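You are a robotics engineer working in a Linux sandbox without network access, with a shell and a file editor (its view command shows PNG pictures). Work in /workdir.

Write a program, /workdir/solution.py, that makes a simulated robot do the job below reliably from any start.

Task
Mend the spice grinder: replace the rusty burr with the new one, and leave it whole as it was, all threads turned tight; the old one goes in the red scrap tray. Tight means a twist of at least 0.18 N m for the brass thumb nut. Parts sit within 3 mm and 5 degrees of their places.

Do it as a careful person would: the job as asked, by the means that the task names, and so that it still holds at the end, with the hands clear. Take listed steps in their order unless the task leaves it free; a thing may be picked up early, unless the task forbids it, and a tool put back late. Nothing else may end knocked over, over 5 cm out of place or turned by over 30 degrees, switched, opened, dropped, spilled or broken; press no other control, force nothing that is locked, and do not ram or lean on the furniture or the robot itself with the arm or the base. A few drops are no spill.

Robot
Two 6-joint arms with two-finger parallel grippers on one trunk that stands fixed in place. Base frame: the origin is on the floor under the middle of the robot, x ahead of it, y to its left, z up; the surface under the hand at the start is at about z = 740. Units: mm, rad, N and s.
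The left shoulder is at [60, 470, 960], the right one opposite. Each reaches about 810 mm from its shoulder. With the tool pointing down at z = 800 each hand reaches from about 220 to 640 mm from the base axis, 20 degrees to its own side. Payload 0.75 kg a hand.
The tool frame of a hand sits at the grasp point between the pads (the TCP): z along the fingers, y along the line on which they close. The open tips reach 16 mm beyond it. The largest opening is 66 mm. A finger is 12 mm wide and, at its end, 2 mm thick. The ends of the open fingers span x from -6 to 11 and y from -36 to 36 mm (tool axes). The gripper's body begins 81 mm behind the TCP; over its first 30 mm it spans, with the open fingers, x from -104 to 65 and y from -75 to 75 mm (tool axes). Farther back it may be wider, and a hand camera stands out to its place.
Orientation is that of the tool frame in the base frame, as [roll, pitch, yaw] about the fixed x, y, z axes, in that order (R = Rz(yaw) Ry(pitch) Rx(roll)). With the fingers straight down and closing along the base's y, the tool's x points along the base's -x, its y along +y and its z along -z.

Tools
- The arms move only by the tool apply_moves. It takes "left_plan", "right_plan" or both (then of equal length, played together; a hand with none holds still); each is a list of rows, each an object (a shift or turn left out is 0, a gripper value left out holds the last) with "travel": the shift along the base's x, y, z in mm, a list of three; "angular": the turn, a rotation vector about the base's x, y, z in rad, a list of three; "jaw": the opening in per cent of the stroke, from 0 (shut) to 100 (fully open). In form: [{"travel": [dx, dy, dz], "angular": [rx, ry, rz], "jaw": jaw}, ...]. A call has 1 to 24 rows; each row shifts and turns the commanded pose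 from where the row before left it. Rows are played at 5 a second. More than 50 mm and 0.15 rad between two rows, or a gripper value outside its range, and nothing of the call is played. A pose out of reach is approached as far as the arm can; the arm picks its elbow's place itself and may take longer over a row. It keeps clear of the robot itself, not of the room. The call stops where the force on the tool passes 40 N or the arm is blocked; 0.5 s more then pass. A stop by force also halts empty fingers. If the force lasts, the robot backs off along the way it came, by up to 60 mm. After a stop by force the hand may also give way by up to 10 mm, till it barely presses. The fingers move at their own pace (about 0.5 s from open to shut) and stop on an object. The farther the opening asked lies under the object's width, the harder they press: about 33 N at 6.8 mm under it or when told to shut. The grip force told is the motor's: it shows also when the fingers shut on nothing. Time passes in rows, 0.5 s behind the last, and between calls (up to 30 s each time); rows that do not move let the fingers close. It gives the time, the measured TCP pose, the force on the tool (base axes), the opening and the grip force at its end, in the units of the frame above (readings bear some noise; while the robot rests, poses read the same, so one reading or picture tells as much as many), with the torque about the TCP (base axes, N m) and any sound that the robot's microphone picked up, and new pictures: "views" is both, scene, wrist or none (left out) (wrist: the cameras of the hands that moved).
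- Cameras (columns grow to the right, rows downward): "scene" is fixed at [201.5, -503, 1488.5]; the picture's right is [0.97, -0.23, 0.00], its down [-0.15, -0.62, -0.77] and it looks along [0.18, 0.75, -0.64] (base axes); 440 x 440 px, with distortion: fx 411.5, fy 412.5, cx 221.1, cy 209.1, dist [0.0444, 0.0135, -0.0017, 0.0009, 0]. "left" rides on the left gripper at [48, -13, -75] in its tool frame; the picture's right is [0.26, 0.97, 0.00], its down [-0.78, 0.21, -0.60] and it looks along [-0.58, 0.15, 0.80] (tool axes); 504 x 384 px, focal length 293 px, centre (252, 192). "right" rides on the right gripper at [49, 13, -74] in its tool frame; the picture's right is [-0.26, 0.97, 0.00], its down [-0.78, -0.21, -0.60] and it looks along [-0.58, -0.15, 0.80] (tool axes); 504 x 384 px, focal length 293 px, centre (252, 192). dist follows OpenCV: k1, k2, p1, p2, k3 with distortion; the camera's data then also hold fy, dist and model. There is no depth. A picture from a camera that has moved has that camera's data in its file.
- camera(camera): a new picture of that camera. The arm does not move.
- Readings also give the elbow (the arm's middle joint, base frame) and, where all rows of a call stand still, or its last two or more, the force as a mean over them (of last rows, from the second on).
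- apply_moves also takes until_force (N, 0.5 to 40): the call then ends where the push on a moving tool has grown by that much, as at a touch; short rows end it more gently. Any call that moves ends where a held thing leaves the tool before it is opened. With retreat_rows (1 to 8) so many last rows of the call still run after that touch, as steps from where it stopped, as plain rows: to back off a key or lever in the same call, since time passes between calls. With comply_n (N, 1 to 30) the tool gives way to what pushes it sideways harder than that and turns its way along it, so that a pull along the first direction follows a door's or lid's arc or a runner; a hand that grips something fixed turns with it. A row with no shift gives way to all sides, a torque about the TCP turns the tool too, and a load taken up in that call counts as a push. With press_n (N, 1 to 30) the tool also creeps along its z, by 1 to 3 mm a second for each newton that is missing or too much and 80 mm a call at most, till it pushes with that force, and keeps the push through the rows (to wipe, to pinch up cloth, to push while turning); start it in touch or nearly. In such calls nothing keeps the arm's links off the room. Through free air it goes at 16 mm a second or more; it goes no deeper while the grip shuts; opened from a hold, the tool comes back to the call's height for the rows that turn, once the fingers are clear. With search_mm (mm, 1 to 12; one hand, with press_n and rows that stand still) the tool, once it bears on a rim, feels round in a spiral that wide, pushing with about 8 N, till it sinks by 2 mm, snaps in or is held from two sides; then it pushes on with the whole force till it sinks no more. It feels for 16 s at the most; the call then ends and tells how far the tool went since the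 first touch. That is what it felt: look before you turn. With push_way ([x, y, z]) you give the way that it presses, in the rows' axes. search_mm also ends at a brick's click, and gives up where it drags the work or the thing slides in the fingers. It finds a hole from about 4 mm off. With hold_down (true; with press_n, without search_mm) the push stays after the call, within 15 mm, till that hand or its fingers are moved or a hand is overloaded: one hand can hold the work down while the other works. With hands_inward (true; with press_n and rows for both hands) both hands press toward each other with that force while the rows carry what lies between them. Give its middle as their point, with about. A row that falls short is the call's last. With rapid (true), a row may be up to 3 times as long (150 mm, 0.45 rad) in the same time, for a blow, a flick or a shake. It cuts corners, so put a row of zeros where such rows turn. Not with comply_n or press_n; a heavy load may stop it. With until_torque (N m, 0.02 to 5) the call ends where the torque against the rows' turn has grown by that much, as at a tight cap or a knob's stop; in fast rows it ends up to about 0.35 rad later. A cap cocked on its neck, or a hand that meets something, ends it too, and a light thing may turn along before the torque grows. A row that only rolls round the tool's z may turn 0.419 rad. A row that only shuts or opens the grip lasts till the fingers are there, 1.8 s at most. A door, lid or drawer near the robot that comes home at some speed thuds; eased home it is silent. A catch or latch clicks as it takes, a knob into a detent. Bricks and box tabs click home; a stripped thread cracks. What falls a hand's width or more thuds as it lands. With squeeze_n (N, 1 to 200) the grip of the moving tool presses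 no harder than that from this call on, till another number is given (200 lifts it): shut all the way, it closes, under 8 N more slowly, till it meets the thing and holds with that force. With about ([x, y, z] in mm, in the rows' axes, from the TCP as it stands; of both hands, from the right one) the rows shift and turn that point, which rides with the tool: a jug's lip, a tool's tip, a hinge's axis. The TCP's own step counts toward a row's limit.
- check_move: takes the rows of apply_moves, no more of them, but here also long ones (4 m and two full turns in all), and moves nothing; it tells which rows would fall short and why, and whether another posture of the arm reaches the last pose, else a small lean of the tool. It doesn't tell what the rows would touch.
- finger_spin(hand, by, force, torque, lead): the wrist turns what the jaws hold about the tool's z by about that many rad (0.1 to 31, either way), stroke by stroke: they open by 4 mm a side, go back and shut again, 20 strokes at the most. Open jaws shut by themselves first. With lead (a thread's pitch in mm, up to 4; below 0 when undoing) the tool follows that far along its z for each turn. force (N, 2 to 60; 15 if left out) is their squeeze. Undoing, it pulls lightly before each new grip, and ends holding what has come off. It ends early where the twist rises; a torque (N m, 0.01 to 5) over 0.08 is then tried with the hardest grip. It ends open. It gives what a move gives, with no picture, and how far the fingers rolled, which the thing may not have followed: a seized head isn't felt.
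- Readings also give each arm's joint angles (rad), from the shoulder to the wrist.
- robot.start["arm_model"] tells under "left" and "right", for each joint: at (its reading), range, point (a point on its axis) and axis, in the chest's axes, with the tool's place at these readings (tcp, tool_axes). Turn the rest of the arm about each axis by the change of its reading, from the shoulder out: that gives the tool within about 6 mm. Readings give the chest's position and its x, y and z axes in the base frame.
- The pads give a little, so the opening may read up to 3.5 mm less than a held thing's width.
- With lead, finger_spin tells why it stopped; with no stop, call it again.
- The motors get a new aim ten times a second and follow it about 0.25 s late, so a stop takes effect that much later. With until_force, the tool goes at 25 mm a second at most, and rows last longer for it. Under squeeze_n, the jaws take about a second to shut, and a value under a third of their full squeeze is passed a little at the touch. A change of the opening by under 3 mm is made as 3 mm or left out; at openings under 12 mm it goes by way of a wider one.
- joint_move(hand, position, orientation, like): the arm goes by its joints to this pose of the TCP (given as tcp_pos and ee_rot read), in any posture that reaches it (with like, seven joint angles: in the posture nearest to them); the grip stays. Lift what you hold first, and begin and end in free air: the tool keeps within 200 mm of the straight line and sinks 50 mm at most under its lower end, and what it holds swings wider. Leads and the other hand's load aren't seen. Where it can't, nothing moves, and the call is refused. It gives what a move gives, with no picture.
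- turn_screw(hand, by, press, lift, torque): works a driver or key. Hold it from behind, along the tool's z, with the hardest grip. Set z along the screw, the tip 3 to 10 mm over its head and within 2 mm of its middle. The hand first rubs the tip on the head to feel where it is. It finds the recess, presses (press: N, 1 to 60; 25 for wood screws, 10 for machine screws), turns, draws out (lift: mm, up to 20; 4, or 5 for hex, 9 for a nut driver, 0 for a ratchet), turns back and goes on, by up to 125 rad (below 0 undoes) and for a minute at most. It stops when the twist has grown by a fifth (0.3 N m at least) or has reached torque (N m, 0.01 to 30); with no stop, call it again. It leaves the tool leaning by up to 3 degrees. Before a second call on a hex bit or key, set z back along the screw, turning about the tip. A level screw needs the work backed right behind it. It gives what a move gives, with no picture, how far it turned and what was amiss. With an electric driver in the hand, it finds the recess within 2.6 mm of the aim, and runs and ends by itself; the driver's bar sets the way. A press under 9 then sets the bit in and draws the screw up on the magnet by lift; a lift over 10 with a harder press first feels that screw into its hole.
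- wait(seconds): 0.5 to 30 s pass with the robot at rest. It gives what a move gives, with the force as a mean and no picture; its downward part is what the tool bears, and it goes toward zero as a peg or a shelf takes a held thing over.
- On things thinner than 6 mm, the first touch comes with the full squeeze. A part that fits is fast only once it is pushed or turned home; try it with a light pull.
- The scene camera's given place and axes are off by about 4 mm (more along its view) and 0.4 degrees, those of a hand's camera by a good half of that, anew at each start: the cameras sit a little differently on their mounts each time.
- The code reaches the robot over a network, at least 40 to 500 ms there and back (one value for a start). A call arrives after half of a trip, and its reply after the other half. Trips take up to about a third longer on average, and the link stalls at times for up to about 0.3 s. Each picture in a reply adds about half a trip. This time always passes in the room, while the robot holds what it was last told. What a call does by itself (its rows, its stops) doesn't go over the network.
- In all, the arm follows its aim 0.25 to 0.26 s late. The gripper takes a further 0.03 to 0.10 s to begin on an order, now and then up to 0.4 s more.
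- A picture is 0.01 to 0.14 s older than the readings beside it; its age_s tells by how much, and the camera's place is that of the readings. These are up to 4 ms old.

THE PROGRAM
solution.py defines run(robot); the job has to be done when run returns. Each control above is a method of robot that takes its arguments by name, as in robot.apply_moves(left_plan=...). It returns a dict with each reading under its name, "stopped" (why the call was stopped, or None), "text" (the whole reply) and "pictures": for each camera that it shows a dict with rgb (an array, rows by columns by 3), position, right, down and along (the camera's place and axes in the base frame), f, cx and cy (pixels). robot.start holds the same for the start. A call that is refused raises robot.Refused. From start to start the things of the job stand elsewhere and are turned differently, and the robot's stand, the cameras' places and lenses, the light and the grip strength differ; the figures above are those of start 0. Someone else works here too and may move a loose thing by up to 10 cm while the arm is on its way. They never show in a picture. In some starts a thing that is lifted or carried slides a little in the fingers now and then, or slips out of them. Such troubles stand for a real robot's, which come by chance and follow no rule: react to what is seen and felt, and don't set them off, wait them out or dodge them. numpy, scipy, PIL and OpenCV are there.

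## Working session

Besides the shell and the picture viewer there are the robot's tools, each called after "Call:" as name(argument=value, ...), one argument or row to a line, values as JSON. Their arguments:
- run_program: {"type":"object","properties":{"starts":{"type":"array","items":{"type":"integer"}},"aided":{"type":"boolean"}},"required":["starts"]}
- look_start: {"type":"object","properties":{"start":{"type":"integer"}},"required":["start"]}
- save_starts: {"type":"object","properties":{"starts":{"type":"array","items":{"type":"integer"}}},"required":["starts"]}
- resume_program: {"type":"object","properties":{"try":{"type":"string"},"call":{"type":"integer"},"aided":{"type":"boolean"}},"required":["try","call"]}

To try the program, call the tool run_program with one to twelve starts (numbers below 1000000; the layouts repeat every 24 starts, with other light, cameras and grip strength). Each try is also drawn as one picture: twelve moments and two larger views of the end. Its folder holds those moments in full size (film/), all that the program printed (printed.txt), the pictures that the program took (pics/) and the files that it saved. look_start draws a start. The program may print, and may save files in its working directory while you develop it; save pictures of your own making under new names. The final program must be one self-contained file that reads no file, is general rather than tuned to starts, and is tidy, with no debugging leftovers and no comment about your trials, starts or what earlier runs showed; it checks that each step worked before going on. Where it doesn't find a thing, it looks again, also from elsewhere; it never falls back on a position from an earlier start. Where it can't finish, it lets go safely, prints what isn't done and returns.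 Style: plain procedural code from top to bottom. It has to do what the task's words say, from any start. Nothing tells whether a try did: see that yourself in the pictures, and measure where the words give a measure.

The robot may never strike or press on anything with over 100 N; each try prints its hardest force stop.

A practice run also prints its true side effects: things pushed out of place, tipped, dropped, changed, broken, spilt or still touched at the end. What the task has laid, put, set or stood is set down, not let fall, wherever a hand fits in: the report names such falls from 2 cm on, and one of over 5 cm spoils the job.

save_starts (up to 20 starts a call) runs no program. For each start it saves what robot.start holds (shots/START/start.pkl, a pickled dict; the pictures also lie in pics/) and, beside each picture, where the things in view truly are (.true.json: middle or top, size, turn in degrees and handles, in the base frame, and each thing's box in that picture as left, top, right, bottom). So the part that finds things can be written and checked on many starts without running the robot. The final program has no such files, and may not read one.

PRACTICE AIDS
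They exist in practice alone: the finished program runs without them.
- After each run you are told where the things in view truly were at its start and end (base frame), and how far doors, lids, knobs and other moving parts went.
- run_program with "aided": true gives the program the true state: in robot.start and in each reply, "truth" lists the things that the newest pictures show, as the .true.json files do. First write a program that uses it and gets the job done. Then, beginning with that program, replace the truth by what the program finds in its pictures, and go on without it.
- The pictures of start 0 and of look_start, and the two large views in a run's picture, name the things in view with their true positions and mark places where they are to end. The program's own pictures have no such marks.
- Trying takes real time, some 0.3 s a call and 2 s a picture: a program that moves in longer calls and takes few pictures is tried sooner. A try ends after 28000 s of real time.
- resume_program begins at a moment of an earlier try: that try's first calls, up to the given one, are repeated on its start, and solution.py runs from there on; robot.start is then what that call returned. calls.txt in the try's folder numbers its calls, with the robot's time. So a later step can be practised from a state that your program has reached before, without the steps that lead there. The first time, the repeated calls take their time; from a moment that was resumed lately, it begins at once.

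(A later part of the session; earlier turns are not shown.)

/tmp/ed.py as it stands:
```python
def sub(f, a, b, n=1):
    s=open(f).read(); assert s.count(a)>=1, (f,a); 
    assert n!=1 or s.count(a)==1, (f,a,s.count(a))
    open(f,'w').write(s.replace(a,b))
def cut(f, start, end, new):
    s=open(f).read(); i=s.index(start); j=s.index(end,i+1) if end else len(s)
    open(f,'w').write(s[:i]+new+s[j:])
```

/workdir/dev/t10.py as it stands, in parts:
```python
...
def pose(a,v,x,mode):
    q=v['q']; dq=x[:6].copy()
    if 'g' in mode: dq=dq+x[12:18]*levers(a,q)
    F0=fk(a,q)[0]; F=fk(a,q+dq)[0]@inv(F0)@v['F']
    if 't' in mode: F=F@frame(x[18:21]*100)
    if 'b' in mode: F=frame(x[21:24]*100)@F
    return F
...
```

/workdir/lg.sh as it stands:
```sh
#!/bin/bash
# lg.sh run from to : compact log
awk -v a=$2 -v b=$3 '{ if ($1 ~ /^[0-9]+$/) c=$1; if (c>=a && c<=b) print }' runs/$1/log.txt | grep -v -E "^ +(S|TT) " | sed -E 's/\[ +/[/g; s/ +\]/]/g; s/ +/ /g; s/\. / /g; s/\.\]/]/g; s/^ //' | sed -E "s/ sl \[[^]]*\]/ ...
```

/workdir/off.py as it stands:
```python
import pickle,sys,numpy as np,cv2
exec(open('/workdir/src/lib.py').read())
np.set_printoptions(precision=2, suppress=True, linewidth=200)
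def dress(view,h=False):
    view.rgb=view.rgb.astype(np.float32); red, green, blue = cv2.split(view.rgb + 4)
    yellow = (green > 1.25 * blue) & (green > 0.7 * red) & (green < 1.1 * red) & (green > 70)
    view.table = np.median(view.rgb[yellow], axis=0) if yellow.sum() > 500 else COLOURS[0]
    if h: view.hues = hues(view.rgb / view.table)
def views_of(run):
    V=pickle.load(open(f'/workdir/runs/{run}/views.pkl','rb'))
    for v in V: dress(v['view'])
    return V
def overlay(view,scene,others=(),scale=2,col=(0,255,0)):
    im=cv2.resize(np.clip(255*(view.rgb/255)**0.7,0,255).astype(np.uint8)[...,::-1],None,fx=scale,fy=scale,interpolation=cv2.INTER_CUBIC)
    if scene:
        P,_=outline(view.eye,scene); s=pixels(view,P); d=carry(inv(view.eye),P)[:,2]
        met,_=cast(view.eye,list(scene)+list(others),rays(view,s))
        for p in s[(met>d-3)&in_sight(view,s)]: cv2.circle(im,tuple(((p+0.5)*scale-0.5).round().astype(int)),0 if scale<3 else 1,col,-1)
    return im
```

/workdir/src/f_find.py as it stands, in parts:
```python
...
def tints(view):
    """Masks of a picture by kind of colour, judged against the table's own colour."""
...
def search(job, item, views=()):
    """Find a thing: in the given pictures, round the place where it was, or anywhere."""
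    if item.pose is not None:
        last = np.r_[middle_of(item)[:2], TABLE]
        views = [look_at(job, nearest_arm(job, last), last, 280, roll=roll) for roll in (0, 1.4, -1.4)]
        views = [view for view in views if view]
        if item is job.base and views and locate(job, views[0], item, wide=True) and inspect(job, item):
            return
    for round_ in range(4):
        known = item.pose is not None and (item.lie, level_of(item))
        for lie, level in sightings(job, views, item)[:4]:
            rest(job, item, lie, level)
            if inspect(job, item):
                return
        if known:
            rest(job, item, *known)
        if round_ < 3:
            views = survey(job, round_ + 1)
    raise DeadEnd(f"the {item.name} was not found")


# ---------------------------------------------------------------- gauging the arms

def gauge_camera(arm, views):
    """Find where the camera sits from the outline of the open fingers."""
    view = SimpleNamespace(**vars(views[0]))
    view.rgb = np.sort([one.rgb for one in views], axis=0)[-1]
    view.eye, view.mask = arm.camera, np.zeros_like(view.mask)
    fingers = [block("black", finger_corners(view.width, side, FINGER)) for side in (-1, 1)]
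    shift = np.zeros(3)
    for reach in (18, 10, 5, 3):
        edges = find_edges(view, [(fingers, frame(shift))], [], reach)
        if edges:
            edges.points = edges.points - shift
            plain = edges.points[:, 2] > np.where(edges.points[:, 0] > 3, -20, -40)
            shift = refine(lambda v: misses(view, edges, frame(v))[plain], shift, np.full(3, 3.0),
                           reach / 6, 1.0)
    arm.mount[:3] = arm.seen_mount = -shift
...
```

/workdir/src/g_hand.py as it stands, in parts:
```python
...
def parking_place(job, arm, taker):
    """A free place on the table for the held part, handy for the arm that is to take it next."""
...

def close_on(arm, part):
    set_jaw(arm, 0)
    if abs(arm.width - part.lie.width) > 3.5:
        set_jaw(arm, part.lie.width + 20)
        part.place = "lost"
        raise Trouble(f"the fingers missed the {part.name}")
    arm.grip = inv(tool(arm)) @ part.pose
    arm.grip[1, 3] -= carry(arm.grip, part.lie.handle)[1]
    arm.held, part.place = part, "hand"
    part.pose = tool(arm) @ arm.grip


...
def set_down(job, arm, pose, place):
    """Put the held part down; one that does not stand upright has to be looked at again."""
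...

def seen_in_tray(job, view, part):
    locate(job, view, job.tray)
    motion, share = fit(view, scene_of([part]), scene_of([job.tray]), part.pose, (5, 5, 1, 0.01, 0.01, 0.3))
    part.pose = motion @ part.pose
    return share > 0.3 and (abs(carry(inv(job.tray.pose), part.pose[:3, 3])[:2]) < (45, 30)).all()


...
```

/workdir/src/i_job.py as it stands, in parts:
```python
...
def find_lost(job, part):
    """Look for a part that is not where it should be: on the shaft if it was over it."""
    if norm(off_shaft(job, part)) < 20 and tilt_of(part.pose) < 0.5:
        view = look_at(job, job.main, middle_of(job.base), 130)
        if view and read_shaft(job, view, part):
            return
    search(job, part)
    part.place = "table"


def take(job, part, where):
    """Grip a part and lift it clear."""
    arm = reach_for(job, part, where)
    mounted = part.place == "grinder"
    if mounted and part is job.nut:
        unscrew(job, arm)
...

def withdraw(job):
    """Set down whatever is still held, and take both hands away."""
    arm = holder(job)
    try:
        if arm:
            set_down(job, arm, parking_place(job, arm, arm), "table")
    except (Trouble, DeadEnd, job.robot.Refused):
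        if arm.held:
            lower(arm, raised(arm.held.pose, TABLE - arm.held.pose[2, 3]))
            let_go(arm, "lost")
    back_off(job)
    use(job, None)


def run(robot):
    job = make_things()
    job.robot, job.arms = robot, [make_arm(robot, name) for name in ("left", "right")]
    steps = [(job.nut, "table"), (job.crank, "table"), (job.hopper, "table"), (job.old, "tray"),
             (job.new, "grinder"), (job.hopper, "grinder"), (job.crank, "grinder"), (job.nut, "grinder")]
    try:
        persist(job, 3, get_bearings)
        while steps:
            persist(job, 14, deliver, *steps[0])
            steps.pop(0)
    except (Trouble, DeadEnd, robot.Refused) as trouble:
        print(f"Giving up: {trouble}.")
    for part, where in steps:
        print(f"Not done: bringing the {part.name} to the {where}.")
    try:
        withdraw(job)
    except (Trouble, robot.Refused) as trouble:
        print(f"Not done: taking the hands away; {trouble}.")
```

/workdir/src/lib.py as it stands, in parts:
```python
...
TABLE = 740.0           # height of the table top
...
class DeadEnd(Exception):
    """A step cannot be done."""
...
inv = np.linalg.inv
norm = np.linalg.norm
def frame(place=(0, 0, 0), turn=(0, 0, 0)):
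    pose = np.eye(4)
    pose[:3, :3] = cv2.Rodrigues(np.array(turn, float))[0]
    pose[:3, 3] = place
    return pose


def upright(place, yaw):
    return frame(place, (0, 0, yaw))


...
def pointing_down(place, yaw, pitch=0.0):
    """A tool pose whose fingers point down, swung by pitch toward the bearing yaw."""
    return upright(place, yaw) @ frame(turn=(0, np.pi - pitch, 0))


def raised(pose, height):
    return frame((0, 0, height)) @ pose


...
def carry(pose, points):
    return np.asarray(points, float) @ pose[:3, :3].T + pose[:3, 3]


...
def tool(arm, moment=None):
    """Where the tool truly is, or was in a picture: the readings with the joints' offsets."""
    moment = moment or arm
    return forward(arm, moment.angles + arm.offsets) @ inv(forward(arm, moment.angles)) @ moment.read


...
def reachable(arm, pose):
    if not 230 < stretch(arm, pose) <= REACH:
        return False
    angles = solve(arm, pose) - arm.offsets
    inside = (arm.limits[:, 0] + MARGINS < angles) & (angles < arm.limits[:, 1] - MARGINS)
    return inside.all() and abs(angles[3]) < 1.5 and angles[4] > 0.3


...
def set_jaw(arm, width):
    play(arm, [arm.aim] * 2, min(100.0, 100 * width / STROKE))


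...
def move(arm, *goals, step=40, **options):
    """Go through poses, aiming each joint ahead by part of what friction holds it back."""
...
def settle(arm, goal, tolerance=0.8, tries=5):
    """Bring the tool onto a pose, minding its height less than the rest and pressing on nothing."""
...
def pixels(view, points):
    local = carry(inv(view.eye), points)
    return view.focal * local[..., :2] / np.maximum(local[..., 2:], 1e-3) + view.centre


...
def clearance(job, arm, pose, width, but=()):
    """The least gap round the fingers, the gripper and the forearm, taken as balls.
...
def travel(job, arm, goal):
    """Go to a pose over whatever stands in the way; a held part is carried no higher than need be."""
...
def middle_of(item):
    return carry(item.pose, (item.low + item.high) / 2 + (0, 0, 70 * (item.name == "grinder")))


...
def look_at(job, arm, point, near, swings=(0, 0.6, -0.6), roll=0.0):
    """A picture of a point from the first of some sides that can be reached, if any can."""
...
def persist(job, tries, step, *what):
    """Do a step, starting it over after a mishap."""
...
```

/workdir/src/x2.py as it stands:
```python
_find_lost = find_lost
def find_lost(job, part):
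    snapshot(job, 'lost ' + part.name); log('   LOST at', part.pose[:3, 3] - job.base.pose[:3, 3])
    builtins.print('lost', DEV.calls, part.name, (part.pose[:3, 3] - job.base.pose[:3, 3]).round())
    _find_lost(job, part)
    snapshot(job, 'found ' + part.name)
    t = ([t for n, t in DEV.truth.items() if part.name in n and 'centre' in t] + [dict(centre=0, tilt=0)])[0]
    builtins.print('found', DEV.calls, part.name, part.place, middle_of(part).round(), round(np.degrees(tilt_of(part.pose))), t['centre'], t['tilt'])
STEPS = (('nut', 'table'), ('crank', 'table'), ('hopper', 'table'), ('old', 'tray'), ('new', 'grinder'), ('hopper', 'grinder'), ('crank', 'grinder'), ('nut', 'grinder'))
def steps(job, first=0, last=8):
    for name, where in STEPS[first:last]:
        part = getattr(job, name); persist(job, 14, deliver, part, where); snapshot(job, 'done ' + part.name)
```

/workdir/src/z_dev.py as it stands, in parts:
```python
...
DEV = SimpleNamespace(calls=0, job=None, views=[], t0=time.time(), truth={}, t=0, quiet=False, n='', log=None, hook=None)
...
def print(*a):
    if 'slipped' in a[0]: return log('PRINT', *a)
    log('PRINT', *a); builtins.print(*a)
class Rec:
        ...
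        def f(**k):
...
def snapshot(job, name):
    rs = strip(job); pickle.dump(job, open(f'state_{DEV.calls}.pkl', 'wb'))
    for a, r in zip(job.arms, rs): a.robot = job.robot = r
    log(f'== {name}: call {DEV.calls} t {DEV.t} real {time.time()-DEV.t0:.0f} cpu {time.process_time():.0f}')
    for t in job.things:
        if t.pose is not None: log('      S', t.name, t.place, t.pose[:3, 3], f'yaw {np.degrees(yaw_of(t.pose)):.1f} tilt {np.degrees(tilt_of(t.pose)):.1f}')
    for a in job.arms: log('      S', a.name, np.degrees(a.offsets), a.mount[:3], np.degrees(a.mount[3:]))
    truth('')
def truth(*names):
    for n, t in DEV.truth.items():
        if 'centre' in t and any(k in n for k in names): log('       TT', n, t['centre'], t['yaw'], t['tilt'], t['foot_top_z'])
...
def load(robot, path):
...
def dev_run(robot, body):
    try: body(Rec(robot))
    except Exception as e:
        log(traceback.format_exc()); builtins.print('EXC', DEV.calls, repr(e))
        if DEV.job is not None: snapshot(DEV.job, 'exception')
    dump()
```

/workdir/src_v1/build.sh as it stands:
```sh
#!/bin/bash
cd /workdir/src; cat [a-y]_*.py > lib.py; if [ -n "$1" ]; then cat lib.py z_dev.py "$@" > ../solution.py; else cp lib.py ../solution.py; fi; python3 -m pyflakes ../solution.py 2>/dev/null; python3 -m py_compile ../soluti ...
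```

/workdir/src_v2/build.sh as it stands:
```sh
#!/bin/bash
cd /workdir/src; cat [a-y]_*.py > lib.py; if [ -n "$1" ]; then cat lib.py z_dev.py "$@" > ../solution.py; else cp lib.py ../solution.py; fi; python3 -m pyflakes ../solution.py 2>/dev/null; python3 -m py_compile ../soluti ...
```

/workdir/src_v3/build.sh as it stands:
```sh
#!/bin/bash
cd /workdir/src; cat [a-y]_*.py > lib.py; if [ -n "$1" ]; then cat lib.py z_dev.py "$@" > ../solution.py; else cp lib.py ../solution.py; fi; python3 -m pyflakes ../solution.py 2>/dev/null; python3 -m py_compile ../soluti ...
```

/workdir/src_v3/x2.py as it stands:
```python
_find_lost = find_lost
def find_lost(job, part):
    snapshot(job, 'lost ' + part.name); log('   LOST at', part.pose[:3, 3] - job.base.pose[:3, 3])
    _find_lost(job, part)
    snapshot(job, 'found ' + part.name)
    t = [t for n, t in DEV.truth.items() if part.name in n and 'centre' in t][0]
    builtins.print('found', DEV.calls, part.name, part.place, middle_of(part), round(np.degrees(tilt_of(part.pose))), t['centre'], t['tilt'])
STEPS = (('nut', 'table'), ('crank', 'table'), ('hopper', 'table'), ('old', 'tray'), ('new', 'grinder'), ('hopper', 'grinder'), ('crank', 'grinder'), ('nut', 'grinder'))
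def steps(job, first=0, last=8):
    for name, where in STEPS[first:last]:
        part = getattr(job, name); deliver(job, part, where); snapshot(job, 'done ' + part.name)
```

```bash
cd /workdir; ./lg.sh 032_start75 432 452 200 | grep -v STOP; ./lg.sh 031_start70 1 600 200 | grep -n -B16 "does not sit right" | cut -c1-190
```

```text
432 782.7 l nudge/settle [449.9 244.6 969.5] q5 -0.09 w 25.2 F [2.5 -1.4 0] M [-1 8 -4] rel [-0.9 1.9 210.9] [0.3 -0.1 150]
433 783.6 l steady_look/slide_on [449.8 244.6 969.5] q5 -0.09 w 25.2 F [2.4 -1.1 0.1] M [-2 0 0] rel [-0.9 1.8 210.9] [0.3 -0.1 150]
T brass thumb nut [-1 0.4 0.4] tool [1 -0.2 -0.4] yaw -103.9 tilt 0 vs 0.3
fit 434 ['grinder'] share 0.38 moved [-0.3 -0.1 -0.7] [0 0.1 -0]
fit 434 ['grinder'] share 0.38 moved [-0.2 -0 -0.7] [0 0 0]
435 786.0 l settle/slide_on [448.7 245.3 964.9] q5 -0.09 w 25.2 F [3 -1.1 -0.3] M [3 2 -2] rel [-1 0.8 206.5] [0.4 0 150]
436 787.4 l nudge/settle [447.9 245.6 963.9] q5 -0.09 w 25.2 F [2.3 -0.6 0.1] M [2 -5 -1] rel [-0.9 -0.1 205.5] [0.2 0.1 149.8]
437 788.7 l nudge/settle [446.6 244.1 963.1] q5 -0.08 w 25.2 F [1.2 -0.9 0.5] M [1 1 0] rel [1.2 -0.3 204.7] [0.2 -0.2 150]
438 790.1 l nudge/settle [446.9 244.6 962.8] q5 -0.08 w 25.2 F [0.6 -0.5 0.3] M [3 6 -4] rel [0.6 -0.4 204.4] [0.1 0 150.2]
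439 792.5 l lower/slide_on [447.8 244.6 948.6] q5 -0.08 w 25.2 F [1.8 -0.6 -3.2] M [-4 -15 2] rel [0 0.5 190.2] [0.4 0 150.3]
440 793.8 l set_jaw/let_go [446.5 245.6 948.5] q5 -0.08 w 46.2 F [-0.3 -0.1 -0.1] M [0 -4 0] 
441 795.5 l check_seat/mount [445.2 246.2 989.5] q5 -0.08 w 46.2 F [-0.6 0.1 -0.9] M [-4 -1 -1] 
442 796.4 l steady_look/check_seat [445.5 246.3 990.8] q5 -0.08 w 46.2 F [0.5 0.8 -1.1] M [-5 1 1] 
fit 443 ['grinder'] share 0.47 moved [0.4 -0.2 -0.1] [-0.2 -0.1 -0.3]
fit 443 ['thumb nut'] share 0.71 moved [0.3 -0.6 6.4] [0.1 -0.2 -5.4]
fit 443 ['thumb nut'] share 0.68 moved [-0.4 0.1 -2.2] [0.2 -0.3 -0.1]
fit 443 ['thumb nut'] share 0.71 moved [-0.2 -0 2.2] [0.1 -0.3 0.4]
444 798.6 l check_seat/mount [445.9 246 991.4] q5 -0.08 w 46.2 F [0.3 -0.3 -1] M [0 -6 1] 
445 800.0 l set_jaw/reach_for [446.1 246 991.9] q5 -0.08 w 52.2 F [0.3 -0.2 -1.3] M [-1 -1 -5] 
446 801.2 l travel/reach_for [447.2 244.4 1003.4] q5 -0.09 w 52.2 F [-0.6 0.9 -1.2] M [0 -4 4] 
447 802.2 l reset_aim/reach_for [447.3 244 1000.6] q5 -0.09 w 52.2 F [0.3 -0.8 1.1] M [0 3 0] 
448 803.1 l steady_look/reach_for [447.5 244.2 999.6] q5 -0.09 w 52.2 F [0.6 0.4 0.9] M [-4 1 0] 
fit 449 ['grinder'] share 0.49 moved [-0.2 0.3 0.5] [-0.1 0.1 0]
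450 805.3 l reach_for/mount [445.3 245.6 971.8] q5 -0.09 w 52.2 F [0.7 -0.4 1.4] M [0 -1 5] 
451 806.6 l nudge/settle [445.7 245.2 969.3] q5 -0.09 w 52.2 F [-2.3 0.8 -0.6] M [-4 -1 4] 
452 807.8 l settle/reach_for [447.9 244.2 972.6] q5 -0.09 w 52.2 F [-1.3 0.7 -2.2] M [1 -1 3] 
366-358 635.3 l lower/slide_on [436.7 98 938.2] q5 0.01 w 20.1 F [0.1 0.4 -2.6] M [-5 -3 3] rel [0.7 2 125.4] [0.8 -0 -0]
367-STOP 359 stopped in row 3 (left hand): the force on the tool changed by as much as was asked; the commanded pose now lies on the row's line, as far along as the tool got
368-359 636.6 l lower/slide_on [435.2 99.8 937.4] q5 0.01 w 20.1 F [-2.7 3.1 -2.6] M [-4 -4 1] rel [0.6 -1.3 124.7] [0.2 0 -0]
369-360 642.1 l feel_round/slide_on [435.4 99.6 928.1] q5 0.01 w 20.1 F [1.6 0.1 -4] M [-5 -8 4] rel [0.5 -2.2 115.4] [-0.8 0.1 0.2]
370-361 644.2 l lower/slide_on [436.4 98.6 916.3] q5 0.01 w 20.1 F [-1.3 1.2 -2.2] M [8 6 4] rel [0.6 0.3 103.5] [0.1 0 0]
371-STOP 362 stopped in row 3 (left hand): the force on the tool changed by as much as was asked; the commanded pose now lies on the row's line, as far along as the tool got
372-362 645.5 l lower/slide_on [435.9 99.2 914] q5 0.01 w 20.1 F [-2.7 1.2 -3.2] M [2 -4 1] rel [0.6 -0.8 101.3] [-0.2 0 0]
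373-363 646.8 l set_jaw/let_go [436.5 98.5 914.3] q5 0.00 w 40.2 F [0.4 0 -0.9] M [8 2 3] 
374-364 648.3 l check_seat/mount [436.3 98.3 952.2] q5 0.00 w 40.2 F [0.5 -0.6 -1.1] M [0 -1 0] 
375-365 649.1 l steady_look/check_seat [436.6 98.3 952.9] q5 0.00 w 40.2 F [-1.2 -0.5 -0.8] M [-3 1 -2] 
376-fit 366 ['grinder'] share 0.54 moved [-1.1 0.1 0.4] [0.1 -0.1 0]
377-fit 366 ['hopper'] share 0.55 moved [0 -0.7 -0.6] [0.8 0.1 -0.4]
378-fit 366 ['hopper'] share 0.46 moved [-0.2 0.9 2.7] [-0.3 0.3 -0]
379-fit 366 ['hopper'] share 0.23 moved [0.1 0.9 -7.7] [-1 0.6 -0.2]
380-fit 366 ['hopper'] share 0.55 moved [-0.1 -0.7 -5.5] [0.8 0.2 -0.3]
381-367 651.1 l check_seat/mount [437.2 97.7 975.8] q5 0.00 w 40.2 F [-1 1.4 -1] M [3 -4 3] 
382:PRINT the hopper does not sit right; trying again
```

```bash
cd /workdir; for r in 02[0-7] 031; do grep -H "slipped" runs/${r}_*/log.txt 2>/dev/null; done | sed -E 's/.*PRINT the (.*) slipped.*/\1/' | sort | uniq -c; ls -d runs/02[0-7]_* runs/031_* | wc -l; grep -H "nut slipped" runs/0*/log.txt | grep -v -E "runs/0(29|30)" | cut -c1-80; ls -d runs/0* | sed -E 's/_.*//' | uniq -c | tail -16 | tr '\n' ' '
```

```text
     17 crank
     18 hopper
      7 new burr
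     14 rusty burr
     25 thumb nut
75
runs/021_start3/log.txt:PRINT the thumb nut slipped out of the fingers; trying a
runs/021_start3/log.txt:PRINT the thumb nut slipped out of the fingers; trying a
runs/023_start12/log.txt:PRINT the thumb nut slipped out of the fingers; trying 
runs/023_start13/log.txt:PRINT the thumb nut slipped out of the fingers; trying 
runs/023_start14/log.txt:PRINT the thumb nut slipped out of the fingers; trying 
runs/023_start14/log.txt:PRINT the thumb nut slipped out of the fingers; trying 
runs/023_start14/log.txt:PRINT the thumb nut slipped out of the fingers; trying 
runs/023_start14/log.txt:PRINT the thumb nut slipped out of the fingers; trying 
runs/023_start14/log.txt:PRINT the thumb nut slipped out of the fingers; trying 
runs/023_start15/log.txt:PRINT the thumb nut slipped out of the fingers; trying 
runs/023_start16/log.txt:PRINT the thumb nut slipped out of the fingers; trying 
runs/023_start17/log.txt:PRINT the thumb nut slipped out of the fingers; trying 
runs/023_start17/log.txt:PRINT the thumb nut slipped out of the fingers; trying 
runs/023_start18/log.txt:PRINT the thumb nut slipped out of the fingers; trying 
runs/023_start19/log.txt:PRINT the thumb nut slipped out of the fingers; trying 
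runs/023_start20/log.txt:PRINT the thumb nut slipped out of the fingers; trying 
runs/023_start21/log.txt:PRINT the thumb nut slipped out of the fingers; trying 
runs/023_start22/log.txt:PRINT the thumb nut slipped out of the fingers; trying 
runs/023_start23/log.txt:PRINT the thumb nut slipped out of the fingers; trying 
runs/025_start24/log.txt:PRINT the thumb nut slipped out of the fingers; trying 
runs/025_start26/log.txt:PRINT the thumb nut slipped out of the fingers; trying 
runs/026_start48/log.txt:PRINT the thumb nut slipped out of the fingers; trying 
runs/027_start49/log.txt:PRINT the thumb nut slipped out of the fingers; trying 
runs/027_start49/log.txt:PRINT the thumb nut slipped out of the fingers; trying 
runs/027_start51/log.txt:PRINT the thumb nut slipped out of the fingers; trying 
      4 runs/017       3 runs/018       4 runs/019       1 runs/020      12 runs/021       1 runs/022      12 runs/023       1 runs/024      12 runs/025      12 runs/026      12 runs/027       1 runs/028      12 runs/029      12 runs/030      12 runs/031       1 runs/032 
```

```bash
cd /workdir; for r in 021 025 026 027 031; do for f in runs/${r}_*/log.txt; do awk -v f=$(echo $f | cut -d/ -f2) '/^ *[0-9]+ +[0-9.]+ [lr] /{prev=fn; fn=$4} /slipped/{p=$3" "$4; s=1; w=fn} /LOST at/{if(s){sub(/.*LOST at/,""); print f,p,w,$0; s=0}}' $f; done; done | sed -E 's/ +/ /g; s/slipped //' | sort -k3,3
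```

```text
025_start25 new burr take/deliver [-100.9 -184.8 29.4]
025_start26 new burr set_jaw/close_on [-182.7 -67.8 23.4]
025_start30 new burr take/deliver [ -91.6 -302.7 23.2]
031_start72 rusty burr take/deliver [134.9 92. 28.7]
031_start73 new burr take/deliver [-135.8 -122.3 27.4]
031_start73 rusty burr take/deliver [ 32.2 -182.7 65.9]
031_start73 rusty burr take/deliver [ 8.1 -170.8 62.5]
031_start76 new burr set_jaw/close_on [-159.6 -8.3 26.8]
031_start77 rusty burr take/deliver [ -60.6 -348.5 57.8]
027_start49 crank draw_off/take [ 34.5 276.4 42.1]
021_start3 thumb nut take/deliver [ -5.8 106.3 252.7]
021_start3 thumb nut take/deliver [ 20.1 171.3 241.2]
025_start24 thumb nut take/deliver [ 36.5 116.6 189.9]
025_start26 thumb nut take/deliver [ -6.4 39.9 238.7]
026_start48 thumb nut take/deliver [ 40.4 131.3 172.7]
027_start49 thumb nut draw_off/take [-37.9 167.3 56. ]
027_start49 thumb nut take/deliver [-22.4 275.1 45.9]
027_start51 thumb nut unscrew/take [ 0.8 2.2 217.5]
027_start50 hopper set_jaw/close_on [-151.5 628.2 30.3]
027_start52 crank set_jaw/close_on [ 49.4 260.8 23.5]
027_start54 hopper set_jaw/close_on [-58.7 288.9 26.2]
031_start74 crank set_jaw/close_on [ -1.7 374.6 24.7]
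031_start81 hopper set_jaw/close_on [ -2.6 0. 114.5]
026_start48 hopper take/deliver [ 81.7 388.1 74. ]
027_start40 hopper take/deliver [-38.9 319.3 70.4]
027_start52 crank take/deliver [ 53.6 225.5 89.1]
027_start52 hopper take/deliver [ 48.1 250.2 29.7]
031_start72 crank take/deliver [ 90.7 260.4 26.7]
031_start72 hopper take/deliver [ 98.3 394. 74.2]
```

```bash
cd /workdir/src; cat > x6.py <<'E'
def tell(job, part, tag):
    t = [t for n, t in DEV.truth.items() if part.name in n and 'centre' in t][0]
    b = DEV.truth['spice grinder base']
    rel = (np.array(t['centre']) - np.r_[b['centre'][:2], TABLE]) @ upright((0, 0, 0), np.radians(b['yaw']))[:3, :3]
    builtins.print(tag, DEV.calls, part.name, rel.round(), t['tilt'])
def state_for(robot):
    import glob
    best = []
    for p in STATES:
        j = pickle.load(open(p, 'rb'))
        best.append((sum(norm(a.read[:3, 3] - robot.start[a.name + '_tcp_pos']) for a in j.arms), p))
    return min(best)[1]
STATES = ['/workdir/runs/' + p for p in ('030_start61/state_172.pkl', '030_start63/state_171.pkl', '030_start64/state_163.pkl', '031_start75/state_452.pkl')]
def run(robot):
    def body(robot):
        job = load(robot, state_for(robot))
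        for part in (job.crank, job.hopper):
            look_at(job, job.main, middle_of(job.base), 150); tell(job, job.nut, 'before ' + part.name)
            persist(job, 14, deliver, part, 'table')
        for roll in (0, 1.4, -1.4): look_at(job, job.main, middle_of(job.base), 200, roll=roll)
        tell(job, job.nut, 'after'); snapshot(job, 'done')
    dev_run(robot, body)
E
./build.sh x2.py x6.py; ls ../runs/030_start6[134]/state*
```

```text
../runs/030_start61/state_162.pkl
../runs/030_start61/state_172.pkl
../runs/030_start61/state_71.pkl
../runs/030_start63/state_161.pkl
../runs/030_start63/state_171.pkl
../runs/030_start63/state_73.pkl
../runs/030_start64/state_152.pkl
../runs/030_start64/state_163.pkl
../runs/030_start64/state_71.pkl
```

Call:
resume_program(
  try="031_start75",
  call=452,
  aided=true,
)

```text
start 75: the program ran to its end; ended at 923 s after 55 calls; force stops 0; side effects: none; picture: runs/033_start75/film.png
truly, at the start (base frame, mm): spice grinder base middle [445.0, 245.0, 838.0], turned -122.0 degrees; new burr middle [630.0, 54.0, 758.0], turned -82.0 degrees; copper hopper middle [445.0, 245.0, 876.0], turned -122.0 degrees; grinder crank middle [422.0, 208.0, 933.0], turned -122.0 degrees; brass thumb nut middle [445.0, 245.0, 934.0], turned -122.0 degrees; rusty burr middle [445.0, 245.0, 858.0], turned -122.0 degrees; scrap top [570.0, -70.0, 744.0], turned -90.0 degrees; red scrap tray middle [570.0, -70.0, 755.0], turned -90.0 degrees
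truly, at the end (base frame, mm): spice grinder base middle [445.0, 246.0, 838.0], turned -122.0 degrees; new burr middle [445.0, 246.0, 858.0], turned -32.0 degrees; copper hopper middle [438.0, 644.0, 776.0], turned -65.0 degrees; grinder crank middle [427.0, 507.0, 761.0], turned -176.0 degrees; brass thumb nut middle [424.0, 240.0, 865.0], turned -64.0 degrees; rusty burr middle [575.0, -71.0, 762.0], turned -123.0 degrees; scrap top [570.0, -70.0, 744.0], turned -90.0 degrees; red scrap tray middle [570.0, -70.0, 755.0], turned -90.0 degrees
before crank 455 thumb nut [ 17. -14. 125.] 77
before hopper 480 thumb nut [ 17. -14. 125.] 77
after 507 thumb nut [ 16. -15. 125.] 77
```

Call:
resume_program(
  try="030_start61",
  call=172,
  aided=true,
)

```text
start 61: the program ran to its end; ended at 483 s after 60 calls; force stops 0; side effects: none; picture: runs/034_start61/film.png
truly, at the start (base frame, mm): spice grinder base middle [389.0, 151.0, 838.0], turned -20.0 degrees; new burr middle [571.0, -123.0, 758.0], turned 47.0 degrees; copper hopper middle [389.0, 151.0, 876.0], turned -20.0 degrees; grinder crank middle [430.0, 136.0, 933.0], turned -20.0 degrees; brass thumb nut middle [389.0, 151.0, 934.0], turned -20.0 degrees; rusty burr middle [389.0, 151.0, 858.0], turned -20.0 degrees; scrap top [470.0, -270.0, 744.0], turned -90.0 degrees
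truly, at the end (base frame, mm): spice grinder base middle [387.0, 150.0, 838.0], turned -22.0 degrees; new burr middle [571.0, -123.0, 758.0], turned 47.0 degrees; copper hopper middle [462.0, 335.0, 776.0], turned 72.0 degrees; grinder crank middle [523.0, 470.0, 761.0], turned 1.0 degrees; brass thumb nut middle [442.0, 162.0, 853.0], turned -80.0 degrees; rusty burr middle [386.0, 150.0, 858.0], turned -22.0 degrees; scrap top [470.0, -270.0, 744.0], turned -90.0 degrees; leaflet middle [681.0, 147.0, 873.0], turned -90.0 degrees; red scrap tray middle [470.0, -270.0, 755.0], turned -90.0 degrees
before crank 175 thumb nut [ 22.   6. 128.] 99
before hopper 200 thumb nut [ 22.   7. 128.] 99
after 232 thumb nut [ 46.  32. 113.] 90
```

Call:
resume_program(
  try="030_start63",
  call=171,
  aided=true,
)

```text
start 63: the program ran to its end; ended at 505 s after 58 calls; force stops 0; side effects: none; picture: runs/035_start63/film.png
truly, at the start (base frame, mm): spice grinder base middle [420.0, 157.0, 838.0], turned -137.0 degrees; new burr middle [319.0, 20.0, 758.0], turned -77.0 degrees; copper hopper middle [420.0, 157.0, 876.0], turned -137.0 degrees; grinder crank middle [387.0, 127.0, 933.0], turned -137.0 degrees; brass thumb nut middle [420.0, 157.0, 934.0], turned -137.0 degrees; rusty burr middle [420.0, 157.0, 858.0], turned -137.0 degrees; scrap top [520.0, -120.0, 744.0], turned -90.0 degrees; red scrap tray middle [520.0, -120.0, 755.0], turned -90.0 degrees
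truly, at the end (base frame, mm): spice grinder base middle [420.0, 157.0, 838.0], turned -137.0 degrees; new burr middle [319.0, 20.0, 758.0], turned -77.0 degrees; copper hopper middle [476.0, 559.0, 776.0], turned -78.0 degrees; grinder crank middle [435.0, 433.0, 761.0], turned 173.0 degrees; brass thumb nut middle [481.0, 238.0, 750.0], turned -8.0 degrees; rusty burr middle [420.0, 156.0, 858.0], turned -137.0 degrees; red scrap tray middle [520.0, -120.0, 755.0], turned -90.0 degrees
before crank 174 thumb nut [-18. -12. 131.] 5
before hopper 197 thumb nut [-18. -12. 131.] 4
after 229 thumb nut [-100.  -18.   10.] 0
```

Call:
resume_program(
  try="030_start64",
  call=163,
  aided=true,
)

```text
start 64: the program ran to its end; ended at 438 s after 57 calls; force stops 0; side effects: none; picture: runs/036_start64/film.png
truly, at the start (base frame, mm): spice grinder base middle [511.0, 160.0, 838.0], turned -108.0 degrees; new burr middle [506.0, 14.0, 758.0], turned 44.0 degrees; copper hopper middle [511.0, 160.0, 876.0], turned -108.0 degrees; grinder crank middle [498.0, 119.0, 933.0], turned -108.0 degrees; brass thumb nut middle [511.0, 160.0, 934.0], turned -108.0 degrees; rusty burr middle [511.0, 160.0, 858.0], turned -108.0 degrees; scrap top [403.0, -195.0, 744.0], turned -15.0 degrees; red scrap tray middle [403.0, -195.0, 755.0], turned -15.0 degrees
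truly, at the end (base frame, mm): spice grinder base middle [511.0, 160.0, 838.0], turned -108.0 degrees; new burr middle [506.0, 14.0, 758.0], turned 44.0 degrees; copper hopper middle [462.0, 580.0, 776.0], turned -75.0 degrees; grinder crank middle [522.0, 424.0, 761.0], turned -6.0 degrees; brass thumb nut middle [503.0, 177.0, 865.0], turned 15.0 degrees; rusty burr middle [511.0, 160.0, 858.0], turned -108.0 degrees; scrap top [403.0, -195.0, 744.0], turned -15.0 degrees; leaflet middle [768.0, 239.0, 873.0], turned -97.0 degrees
before crank 166 thumb nut [-17. -14. 127.] 43
before hopper 189 thumb nut [-17. -14. 127.] 43
after 220 thumb nut [-14. -13. 125.] 96
```

```bash
cd /workdir; cat ov.py; for r in 033_start75 034_start61 036_start64; do ls runs/$r/pics | tail -4 | tr '\n' ' '; echo; done; cat mont.py
```

```text
exec(open('/workdir/off.py').read())
# ov.py run scale cols call[:fit] ...
V={v['call']:v for v in views_of(sys.argv[1])}; sc=float(sys.argv[2]); cols=int(sys.argv[3]); ims=[]
for a in sys.argv[4:]:
    v=V[int(a)]; view=v['view']; view.eye=v['eye']
    im=overlay(view,[],scale=sc); last={}
    for f in v['fits']: last[tuple(f['name'])]=f
    for k,f in enumerate(last.values()):
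        view.eye=f['eye']; sc_=moved(f['scene'],f['motion'])
        P,_=outline(view.eye,sc_); s=pixels(view,P); d=carry(inv(view.eye),P)[:,2]
        met,_=cast(view.eye,list(sc_)+list(f['others']),rays(view,s))
        for p in s[(met>d-3)&in_sight(view,s)]: cv2.circle(im,tuple(((p+0.5)*sc-0.5).round().astype(int)),0,[(0,255,0),(255,255,0),(255,0,255)][k%3],-1)
        cv2.putText(im,f"{f['name']} {f['share']:.2f}",(3,30+14*k),0,0.45,(255,255,0))
    cv2.putText(im,a,(3,14),0,0.5,(255,255,0)); ims.append(im)
while len(ims)%cols: ims.append(ims[0]*0)
cv2.imwrite('/tmp/ov.png',np.vstack([np.hstack(ims[i:i+cols]) for i in range(0,len(ims),cols)]))
556_left.json 556_left.png 561_left.json 561_left.png 
268_left.json 268_left.png 273_left.json 273_left.png 
253_left.json 253_left.png 258_left.json 258_left.png 
import sys,glob
from PIL import Image, ImageDraw
out=sys.argv[1]; cols=int(sys.argv[2]); sc=float(sys.argv[3]); fs=sys.argv[4:]
ims=[Image.open(f).convert('RGB') for f in fs]
w=int(max(i.width for i in ims)*sc);h=int(max(i.height for i in ims)*sc)
W=Image.new('RGB',(w*cols,h*((len(ims)+cols-1)//cols)))
for j,(i,f) in enumerate(zip(ims,fs)):
    i=i.resize((int(i.width*sc),int(i.height*sc)),Image.LANCZOS)
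    ImageDraw.Draw(i).text((3,3),f.split('/')[-1],fill=(0,255,255))
    W.paste(i,(w*(j%cols),h*(j//cols)))
W.save(out)
```

```bash
cd /workdir; python3 - <<'E'
import glob,cv2,numpy as np
ims=[]
for r in ('033_start75','034_start61','036_start64'):
    fs=sorted(glob.glob(f'runs/{r}/pics/*_left.png'))
    print(r,[f.split('/')[-1][:3] for f in fs])
    ims.append(np.hstack([cv2.resize(cv2.imread(f)[40:260,140:400],None,fx=1.5,fy=1.5,interpolation=cv2.INTER_CUBIC) for f in (fs[1] if fs[0].split('/')[-1].startswith('000') else fs[0],fs[-3],fs[-2],fs[-1])]))
cv2.imwrite('/tmp/m.png',np.vstack(ims))
E
```

```text
033_start75 ['507', '512', '516', '533', '538', '542', '553', '556', '561']
034_start61 ['208', '211', '216', '223', '238', '243', '249', '265', '268', '273']
036_start64 ['196', '199', '204', '210', '224', '229', '234', '250', '253', '258']
```

View /tmp/m.png

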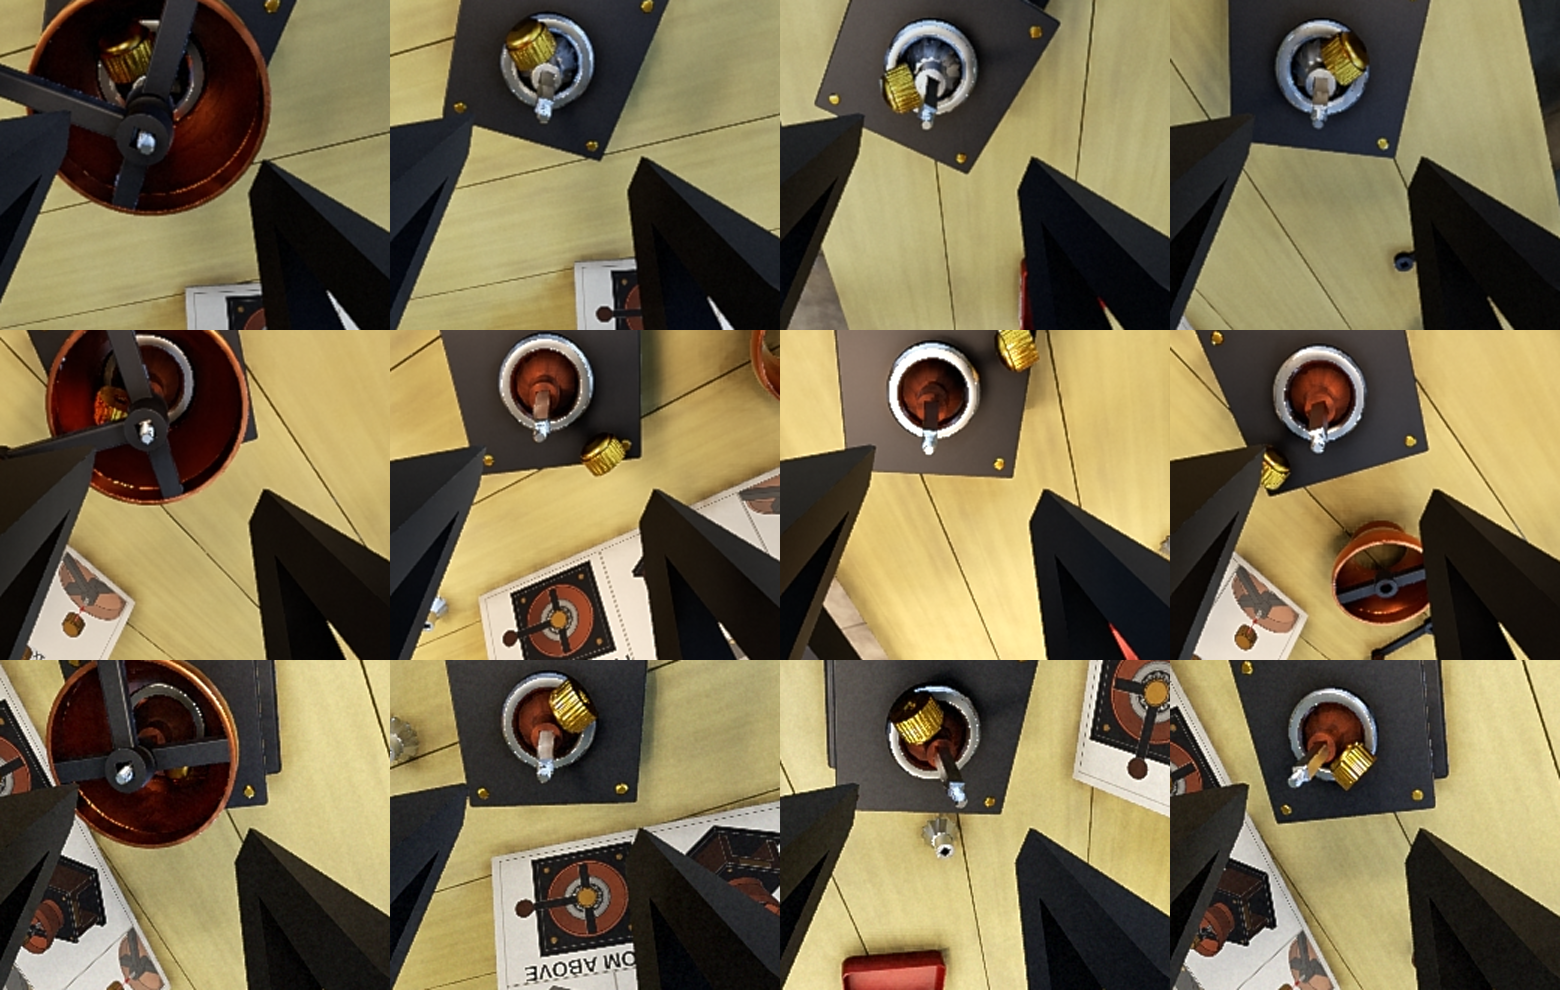

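```bash
cd /workdir; cp -r src src_v4; cd src; python3 - <<'E'
import sys; sys.path.insert(0,'/tmp')
from ed import *
sub('f_find.py','''    raise DeadEnd(f"the {item.name} was not found")

''','''    raise DeadEnd(f"the {item.name} was not found")


def spot_on_grinder(job, part):
    """The middle of a small part that lies loose on the grinder's ring or plate, by its colour."""
    spots = carry(job.base.pose, [(x, y, 125 if np.hypot(x, y) < 32 else 113)
                                  for x, y in product(range(-60, 61), repeat=2)
                                  if np.hypot(x, y) > part.high[0]])
    votes = np.zeros(len(spots))
    for roll in (0, 1.4, -1.4):
        view = look_at(job, job.main, middle_of(job.base), 200, roll=roll)
        if view:
            share = cv2.GaussianBlur(np.float32(tints(view)[part.tint]), (0, 0), 8)
            votes += cv2.remap(share, np.float32(pixels(view, spots[None])), None, cv2.INTER_LINEAR)[0]
    if votes.max() < 0.7:
        raise DeadEnd(f"the {part.name} was not found")
    return spots[votes.argmax()]

''')
sub('g_hand.py','''def close_on(arm, part):
    set_jaw(arm, 0)
    if abs(arm.width - part.lie.width) > 3.5:''','''def close_on(arm, part, leeway=(-3.5, 3.5)):
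    set_jaw(arm, 0)
    if not leeway[0] <= arm.width - part.lie.width <= leeway[1]:''')
sub('g_hand.py','''def seen_in_tray(''','''def pluck(job, part):
    """Lift a small part off the grinder's top, however it lies, and lay it on the table."""
    def room(pose):
        return clearance(job, arm, pose, 44, [job.old.name, job.new.name]) - 99 * (not reachable(arm, pose))

    arm, middle = job.main, spot_on_grinder(job, part)
    outward = np.arctan2(*(middle - job.base.pose[:3, 3])[1::-1])
    grasp = max((pointing_down(middle, outward + turn) @ frame((-3, 0, -9)) for turn in (np.pi, 0)), key=room)
    set_jaw(arm, 2 * part.high[0] + 18)
    travel(job, arm, raised(grasp, 100))
    settle(arm, raised(grasp, 28), 2.5)
    move(arm, grasp, step=5, until_force=10)
    settle(arm, grasp, 1.5)
    part.lie, part.pose = part.lies[0], frame(middle - (0, 0, part.high[2] / 2))
    close_on(arm, part, (-7, 25))
    move(arm, raised(tool(arm), 100), step=10)
    set_down(job, arm, parking_place(job, arm, arm), "lost")


def seen_in_tray(''')
sub('i_job.py','''    search(job, part)
    part.place = "table"
''','''    try:
        search(job, part)
    except DeadEnd:
        if part is job.crank or part is job.hopper or job.hopper.place == "grinder":
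            raise
        pluck(job, part)
        search(job, part)
    part.place = "table"
''')
sub('i_job.py','''def withdraw(job):''','''def work_through(job, steps):
    while steps:
        persist(job, 14, deliver, *steps[0])
        steps.pop(0)


def mend(job, steps):
    """Do the steps and strike them off; lift the hopper for a nut that is nowhere else."""
    persist(job, 3, get_bearings)
    try:
        work_through(job, steps)
    except DeadEnd:
        if job.nut.place != "lost" or job.hopper.place != "grinder":
            raise
        print("the thumb nut may have fallen into the hopper; looking under it")
        if job.old.place == "tray":
            steps[:0] = [(job.hopper, "grinder"), (job.crank, "grinder")]
        steps[:0] = [(job.crank, "table"), (job.hopper, "table"), (job.nut, "table")]
        work_through(job, steps)


def withdraw(job):''')
sub('i_job.py','''        persist(job, 3, get_bearings)
        while steps:
            persist(job, 14, deliver, *steps[0])
            steps.pop(0)
    except (Trouble''','''        mend(job, steps)
    except (Trouble''')
E
./build.sh; cat ../off.py; cat > /tmp/t1.py <<'E'
exec(open('/workdir/off.py').read())
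import glob
for run in ('033_start75','034_start61','035_start63','036_start64'):
    V=views_of(run)[-3:]
    job=pickle.load(open(sorted(glob.glob(f'/workdir/runs/{run}/state_*'))[-1],'rb'))
    it=iter(V)
    def look_at(*a,**k):
        v=next(it); v['view'].eye=v['eye']; return v['view']
    T=V[-1]['truth']; t=np.array(T['brass thumb nut']['centre'])-np.r_[np.array(T['spice grinder base']['centre'][:2])-job.base.pose[:2,3],0]
    import sys
    def tr(f,e,a):
        if f.f_code.co_name=='spot_on_grinder':
            def l(f,e,a):
                if e in('return',): print('votes',f.f_locals['votes'].max())
                return l
            return l
    sys.settrace(tr)
    try: print(run,spot_on_grinder(job,job.nut)-t)
    except DeadEnd as e: print(run,e)
    sys.settrace(None)
E
python3 /tmp/t1.py
```

```text
import pickle,sys,numpy as np,cv2
exec(open('/workdir/src/lib.py').read())
np.set_printoptions(precision=2, suppress=True, linewidth=200)
def dress(view,h=False):
    view.rgb=view.rgb.astype(np.float32); red, green, blue = cv2.split(view.rgb + 4)
    yellow = (green > 1.25 * blue) & (green > 0.7 * red) & (green < 1.1 * red) & (green > 70)
    view.table = np.median(view.rgb[yellow], axis=0) if yellow.sum() > 500 else COLOURS[0]
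    if h: view.hues = hues(view.rgb / view.table)
def views_of(run):
    V=pickle.load(open(f'/workdir/runs/{run}/views.pkl','rb'))
    for v in V: dress(v['view'])
    return V
def overlay(view,scene,others=(),scale=2,col=(0,255,0)):
    im=cv2.resize(np.clip(255*(view.rgb/255)**0.7,0,255).astype(np.uint8)[...,::-1],None,fx=scale,fy=scale,interpolation=cv2.INTER_CUBIC)
    if scene:
        P,_=outline(view.eye,scene); s=pixels(view,P); d=carry(inv(view.eye),P)[:,2]
        met,_=cast(view.eye,list(scene)+list(others),rays(view,s))
        for p in s[(met>d-3)&in_sight(view,s)]: cv2.circle(im,tuple(((p+0.5)*scale-0.5).round().astype(int)),0 if scale<3 else 1,col,-1)
    return im
votes 1.902695894241333
033_start75 [ 5.15 -1.15  0.74]
votes 1.2470353692770004
034_start61 [ 3.66 -0.17  0.52]
votes 0.4554601670242846
035_start63 the thumb nut was not found
votes 1.5492396652698517
036_start64 [ 5.01 -0.1   0.31]
```

```bash
cd /workdir/src; python3 - <<'E'
import sys; sys.path.insert(0,'/tmp')
from ed import *
sub('f_find.py','''    for roll in (0, 1.4, -1.4):
        view = look_at(job, job.main, middle_of(job.base), 200, roll=roll)''','''    for roll in (2.1, 0, -2.1):
        view = look_at(job, job.main, middle_of(job.base), 200, roll=roll)''')
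cut('x6.py','STATES =',None,'''STATES = ['/workdir/runs/' + p for p in ('030_start61/state_172.pkl', '030_start63/state_171.pkl', '030_start64/state_163.pkl', '031_start75/state_452.pkl')]
_spot = spot_on_grinder
def spot_on_grinder(job, part):
    s = _spot(job, part); tell(job, part, 'spot ' + str(carry(inv(job.base.pose), s))); return s
def get_bearings(job): return True
def run(robot):
    def body(robot):
        job = load(robot, state_for(robot))
        steps = [(job.nut, 'grinder')] if job.old.place == 'tray' else [(job.nut, 'table'), (job.crank, 'table'), (job.hopper, 'table')]
        mend(job, steps); tell(job, job.nut, 'after'); snapshot(job, 'done')
    dev_run(robot, body)
''')
E
./build.sh x2.py x6.py
```

```text
(no output)
```

Call:
resume_program(
  try="031_start75",
  call=452,
  aided=true,
)

```text
start 75: the program ran to its end; ended at 1700 s after 515 calls; force stops 0; side effects: none; picture: runs/037_start75/film.png
truly, at the start (base frame, mm): spice grinder base middle [445.0, 245.0, 838.0], turned -122.0 degrees; new burr middle [630.0, 54.0, 758.0], turned -82.0 degrees; copper hopper middle [445.0, 245.0, 876.0], turned -122.0 degrees; grinder crank middle [422.0, 208.0, 933.0], turned -122.0 degrees; brass thumb nut middle [445.0, 245.0, 934.0], turned -122.0 degrees; rusty burr middle [445.0, 245.0, 858.0], turned -122.0 degrees; scrap top [570.0, -70.0, 744.0], turned -90.0 degrees; red scrap tray middle [570.0, -70.0, 755.0], turned -90.0 degrees
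truly, at the end (base frame, mm): spice grinder base middle [445.0, 246.0, 838.0], turned -122.0 degrees; new burr middle [445.0, 246.0, 858.0], turned -32.0 degrees; copper hopper middle [445.0, 246.0, 876.0], turned -122.0 degrees; grinder crank middle [422.0, 209.0, 933.0], turned -123.0 degrees; brass thumb nut middle [445.0, 246.0, 934.0], turned -93.0 degrees; rusty burr middle [575.0, -71.0, 762.0], turned -123.0 degrees; scrap top [570.0, -70.0, 744.0], turned -90.0 degrees; red scrap tray middle [570.0, -70.0, 755.0], turned -90.0 degrees; leaflet middle [842.0, 392.0, 873.0], turned -101.0 degrees
lost 452 thumb nut [ -0.   1. 185.]
the thumb nut may have fallen into the hopper; looking under it
lost 576 thumb nut [-0. -0. -1.]
spot [ 15. -10. 125.] 681 thumb nut [ 16. -15. 125.] 77
found 706 thumb nut table [487. 395. 753.] 90 [482.0, 397.0, 753.0] 90
lost 809 thumb nut [  6. 260.  13.]
found 822 thumb nut table [453. 508. 753.] 90 [448.0, 511.0, 753.0] 90
after 967 thumb nut [  0.   0. 194.] 0
```

Call:
resume_program(
  try="030_start61",
  call=172,
  aided=true,
)

```text
start 61: the program ran to its end; ended at 684 s after 172 calls; force stops 0; side effects: none; picture: runs/038_start61/film.png
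truly, at the start (base frame, mm): spice grinder base middle [389.0, 151.0, 838.0], turned -20.0 degrees; new burr middle [571.0, -123.0, 758.0], turned 47.0 degrees; copper hopper middle [389.0, 151.0, 876.0], turned -20.0 degrees; grinder crank middle [430.0, 136.0, 933.0], turned -20.0 degrees; brass thumb nut middle [389.0, 151.0, 934.0], turned -20.0 degrees; rusty burr middle [389.0, 151.0, 858.0], turned -20.0 degrees; scrap top [470.0, -270.0, 744.0], turned -90.0 degrees
truly, at the end (base frame, mm): spice grinder base middle [387.0, 150.0, 838.0], turned -22.0 degrees; new burr middle [571.0, -123.0, 758.0], turned 47.0 degrees; copper hopper middle [459.0, 335.0, 776.0], turned 72.0 degrees; grinder crank middle [523.0, 473.0, 761.0], turned 1.0 degrees; brass thumb nut middle [441.0, 159.0, 853.0], turned -84.0 degrees; rusty burr middle [386.0, 150.0, 858.0], turned -22.0 degrees; scrap top [470.0, -270.0, 744.0], turned -90.0 degrees; leaflet middle [681.0, 147.0, 873.0], turned -90.0 degrees; red scrap tray middle [470.0, -270.0, 755.0], turned -90.0 degrees
lost 172 thumb nut [ 16.  41. 239.]
the thumb nut may have fallen into the hopper; looking under it
lost 295 thumb nut [16. 40. -0.]
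found 344 thumb nut table [472. 141. 753.] 90 [441.0, 159.0, 853.0] 90
after 344 thumb nut [ 47.  29. 113.] 90
```

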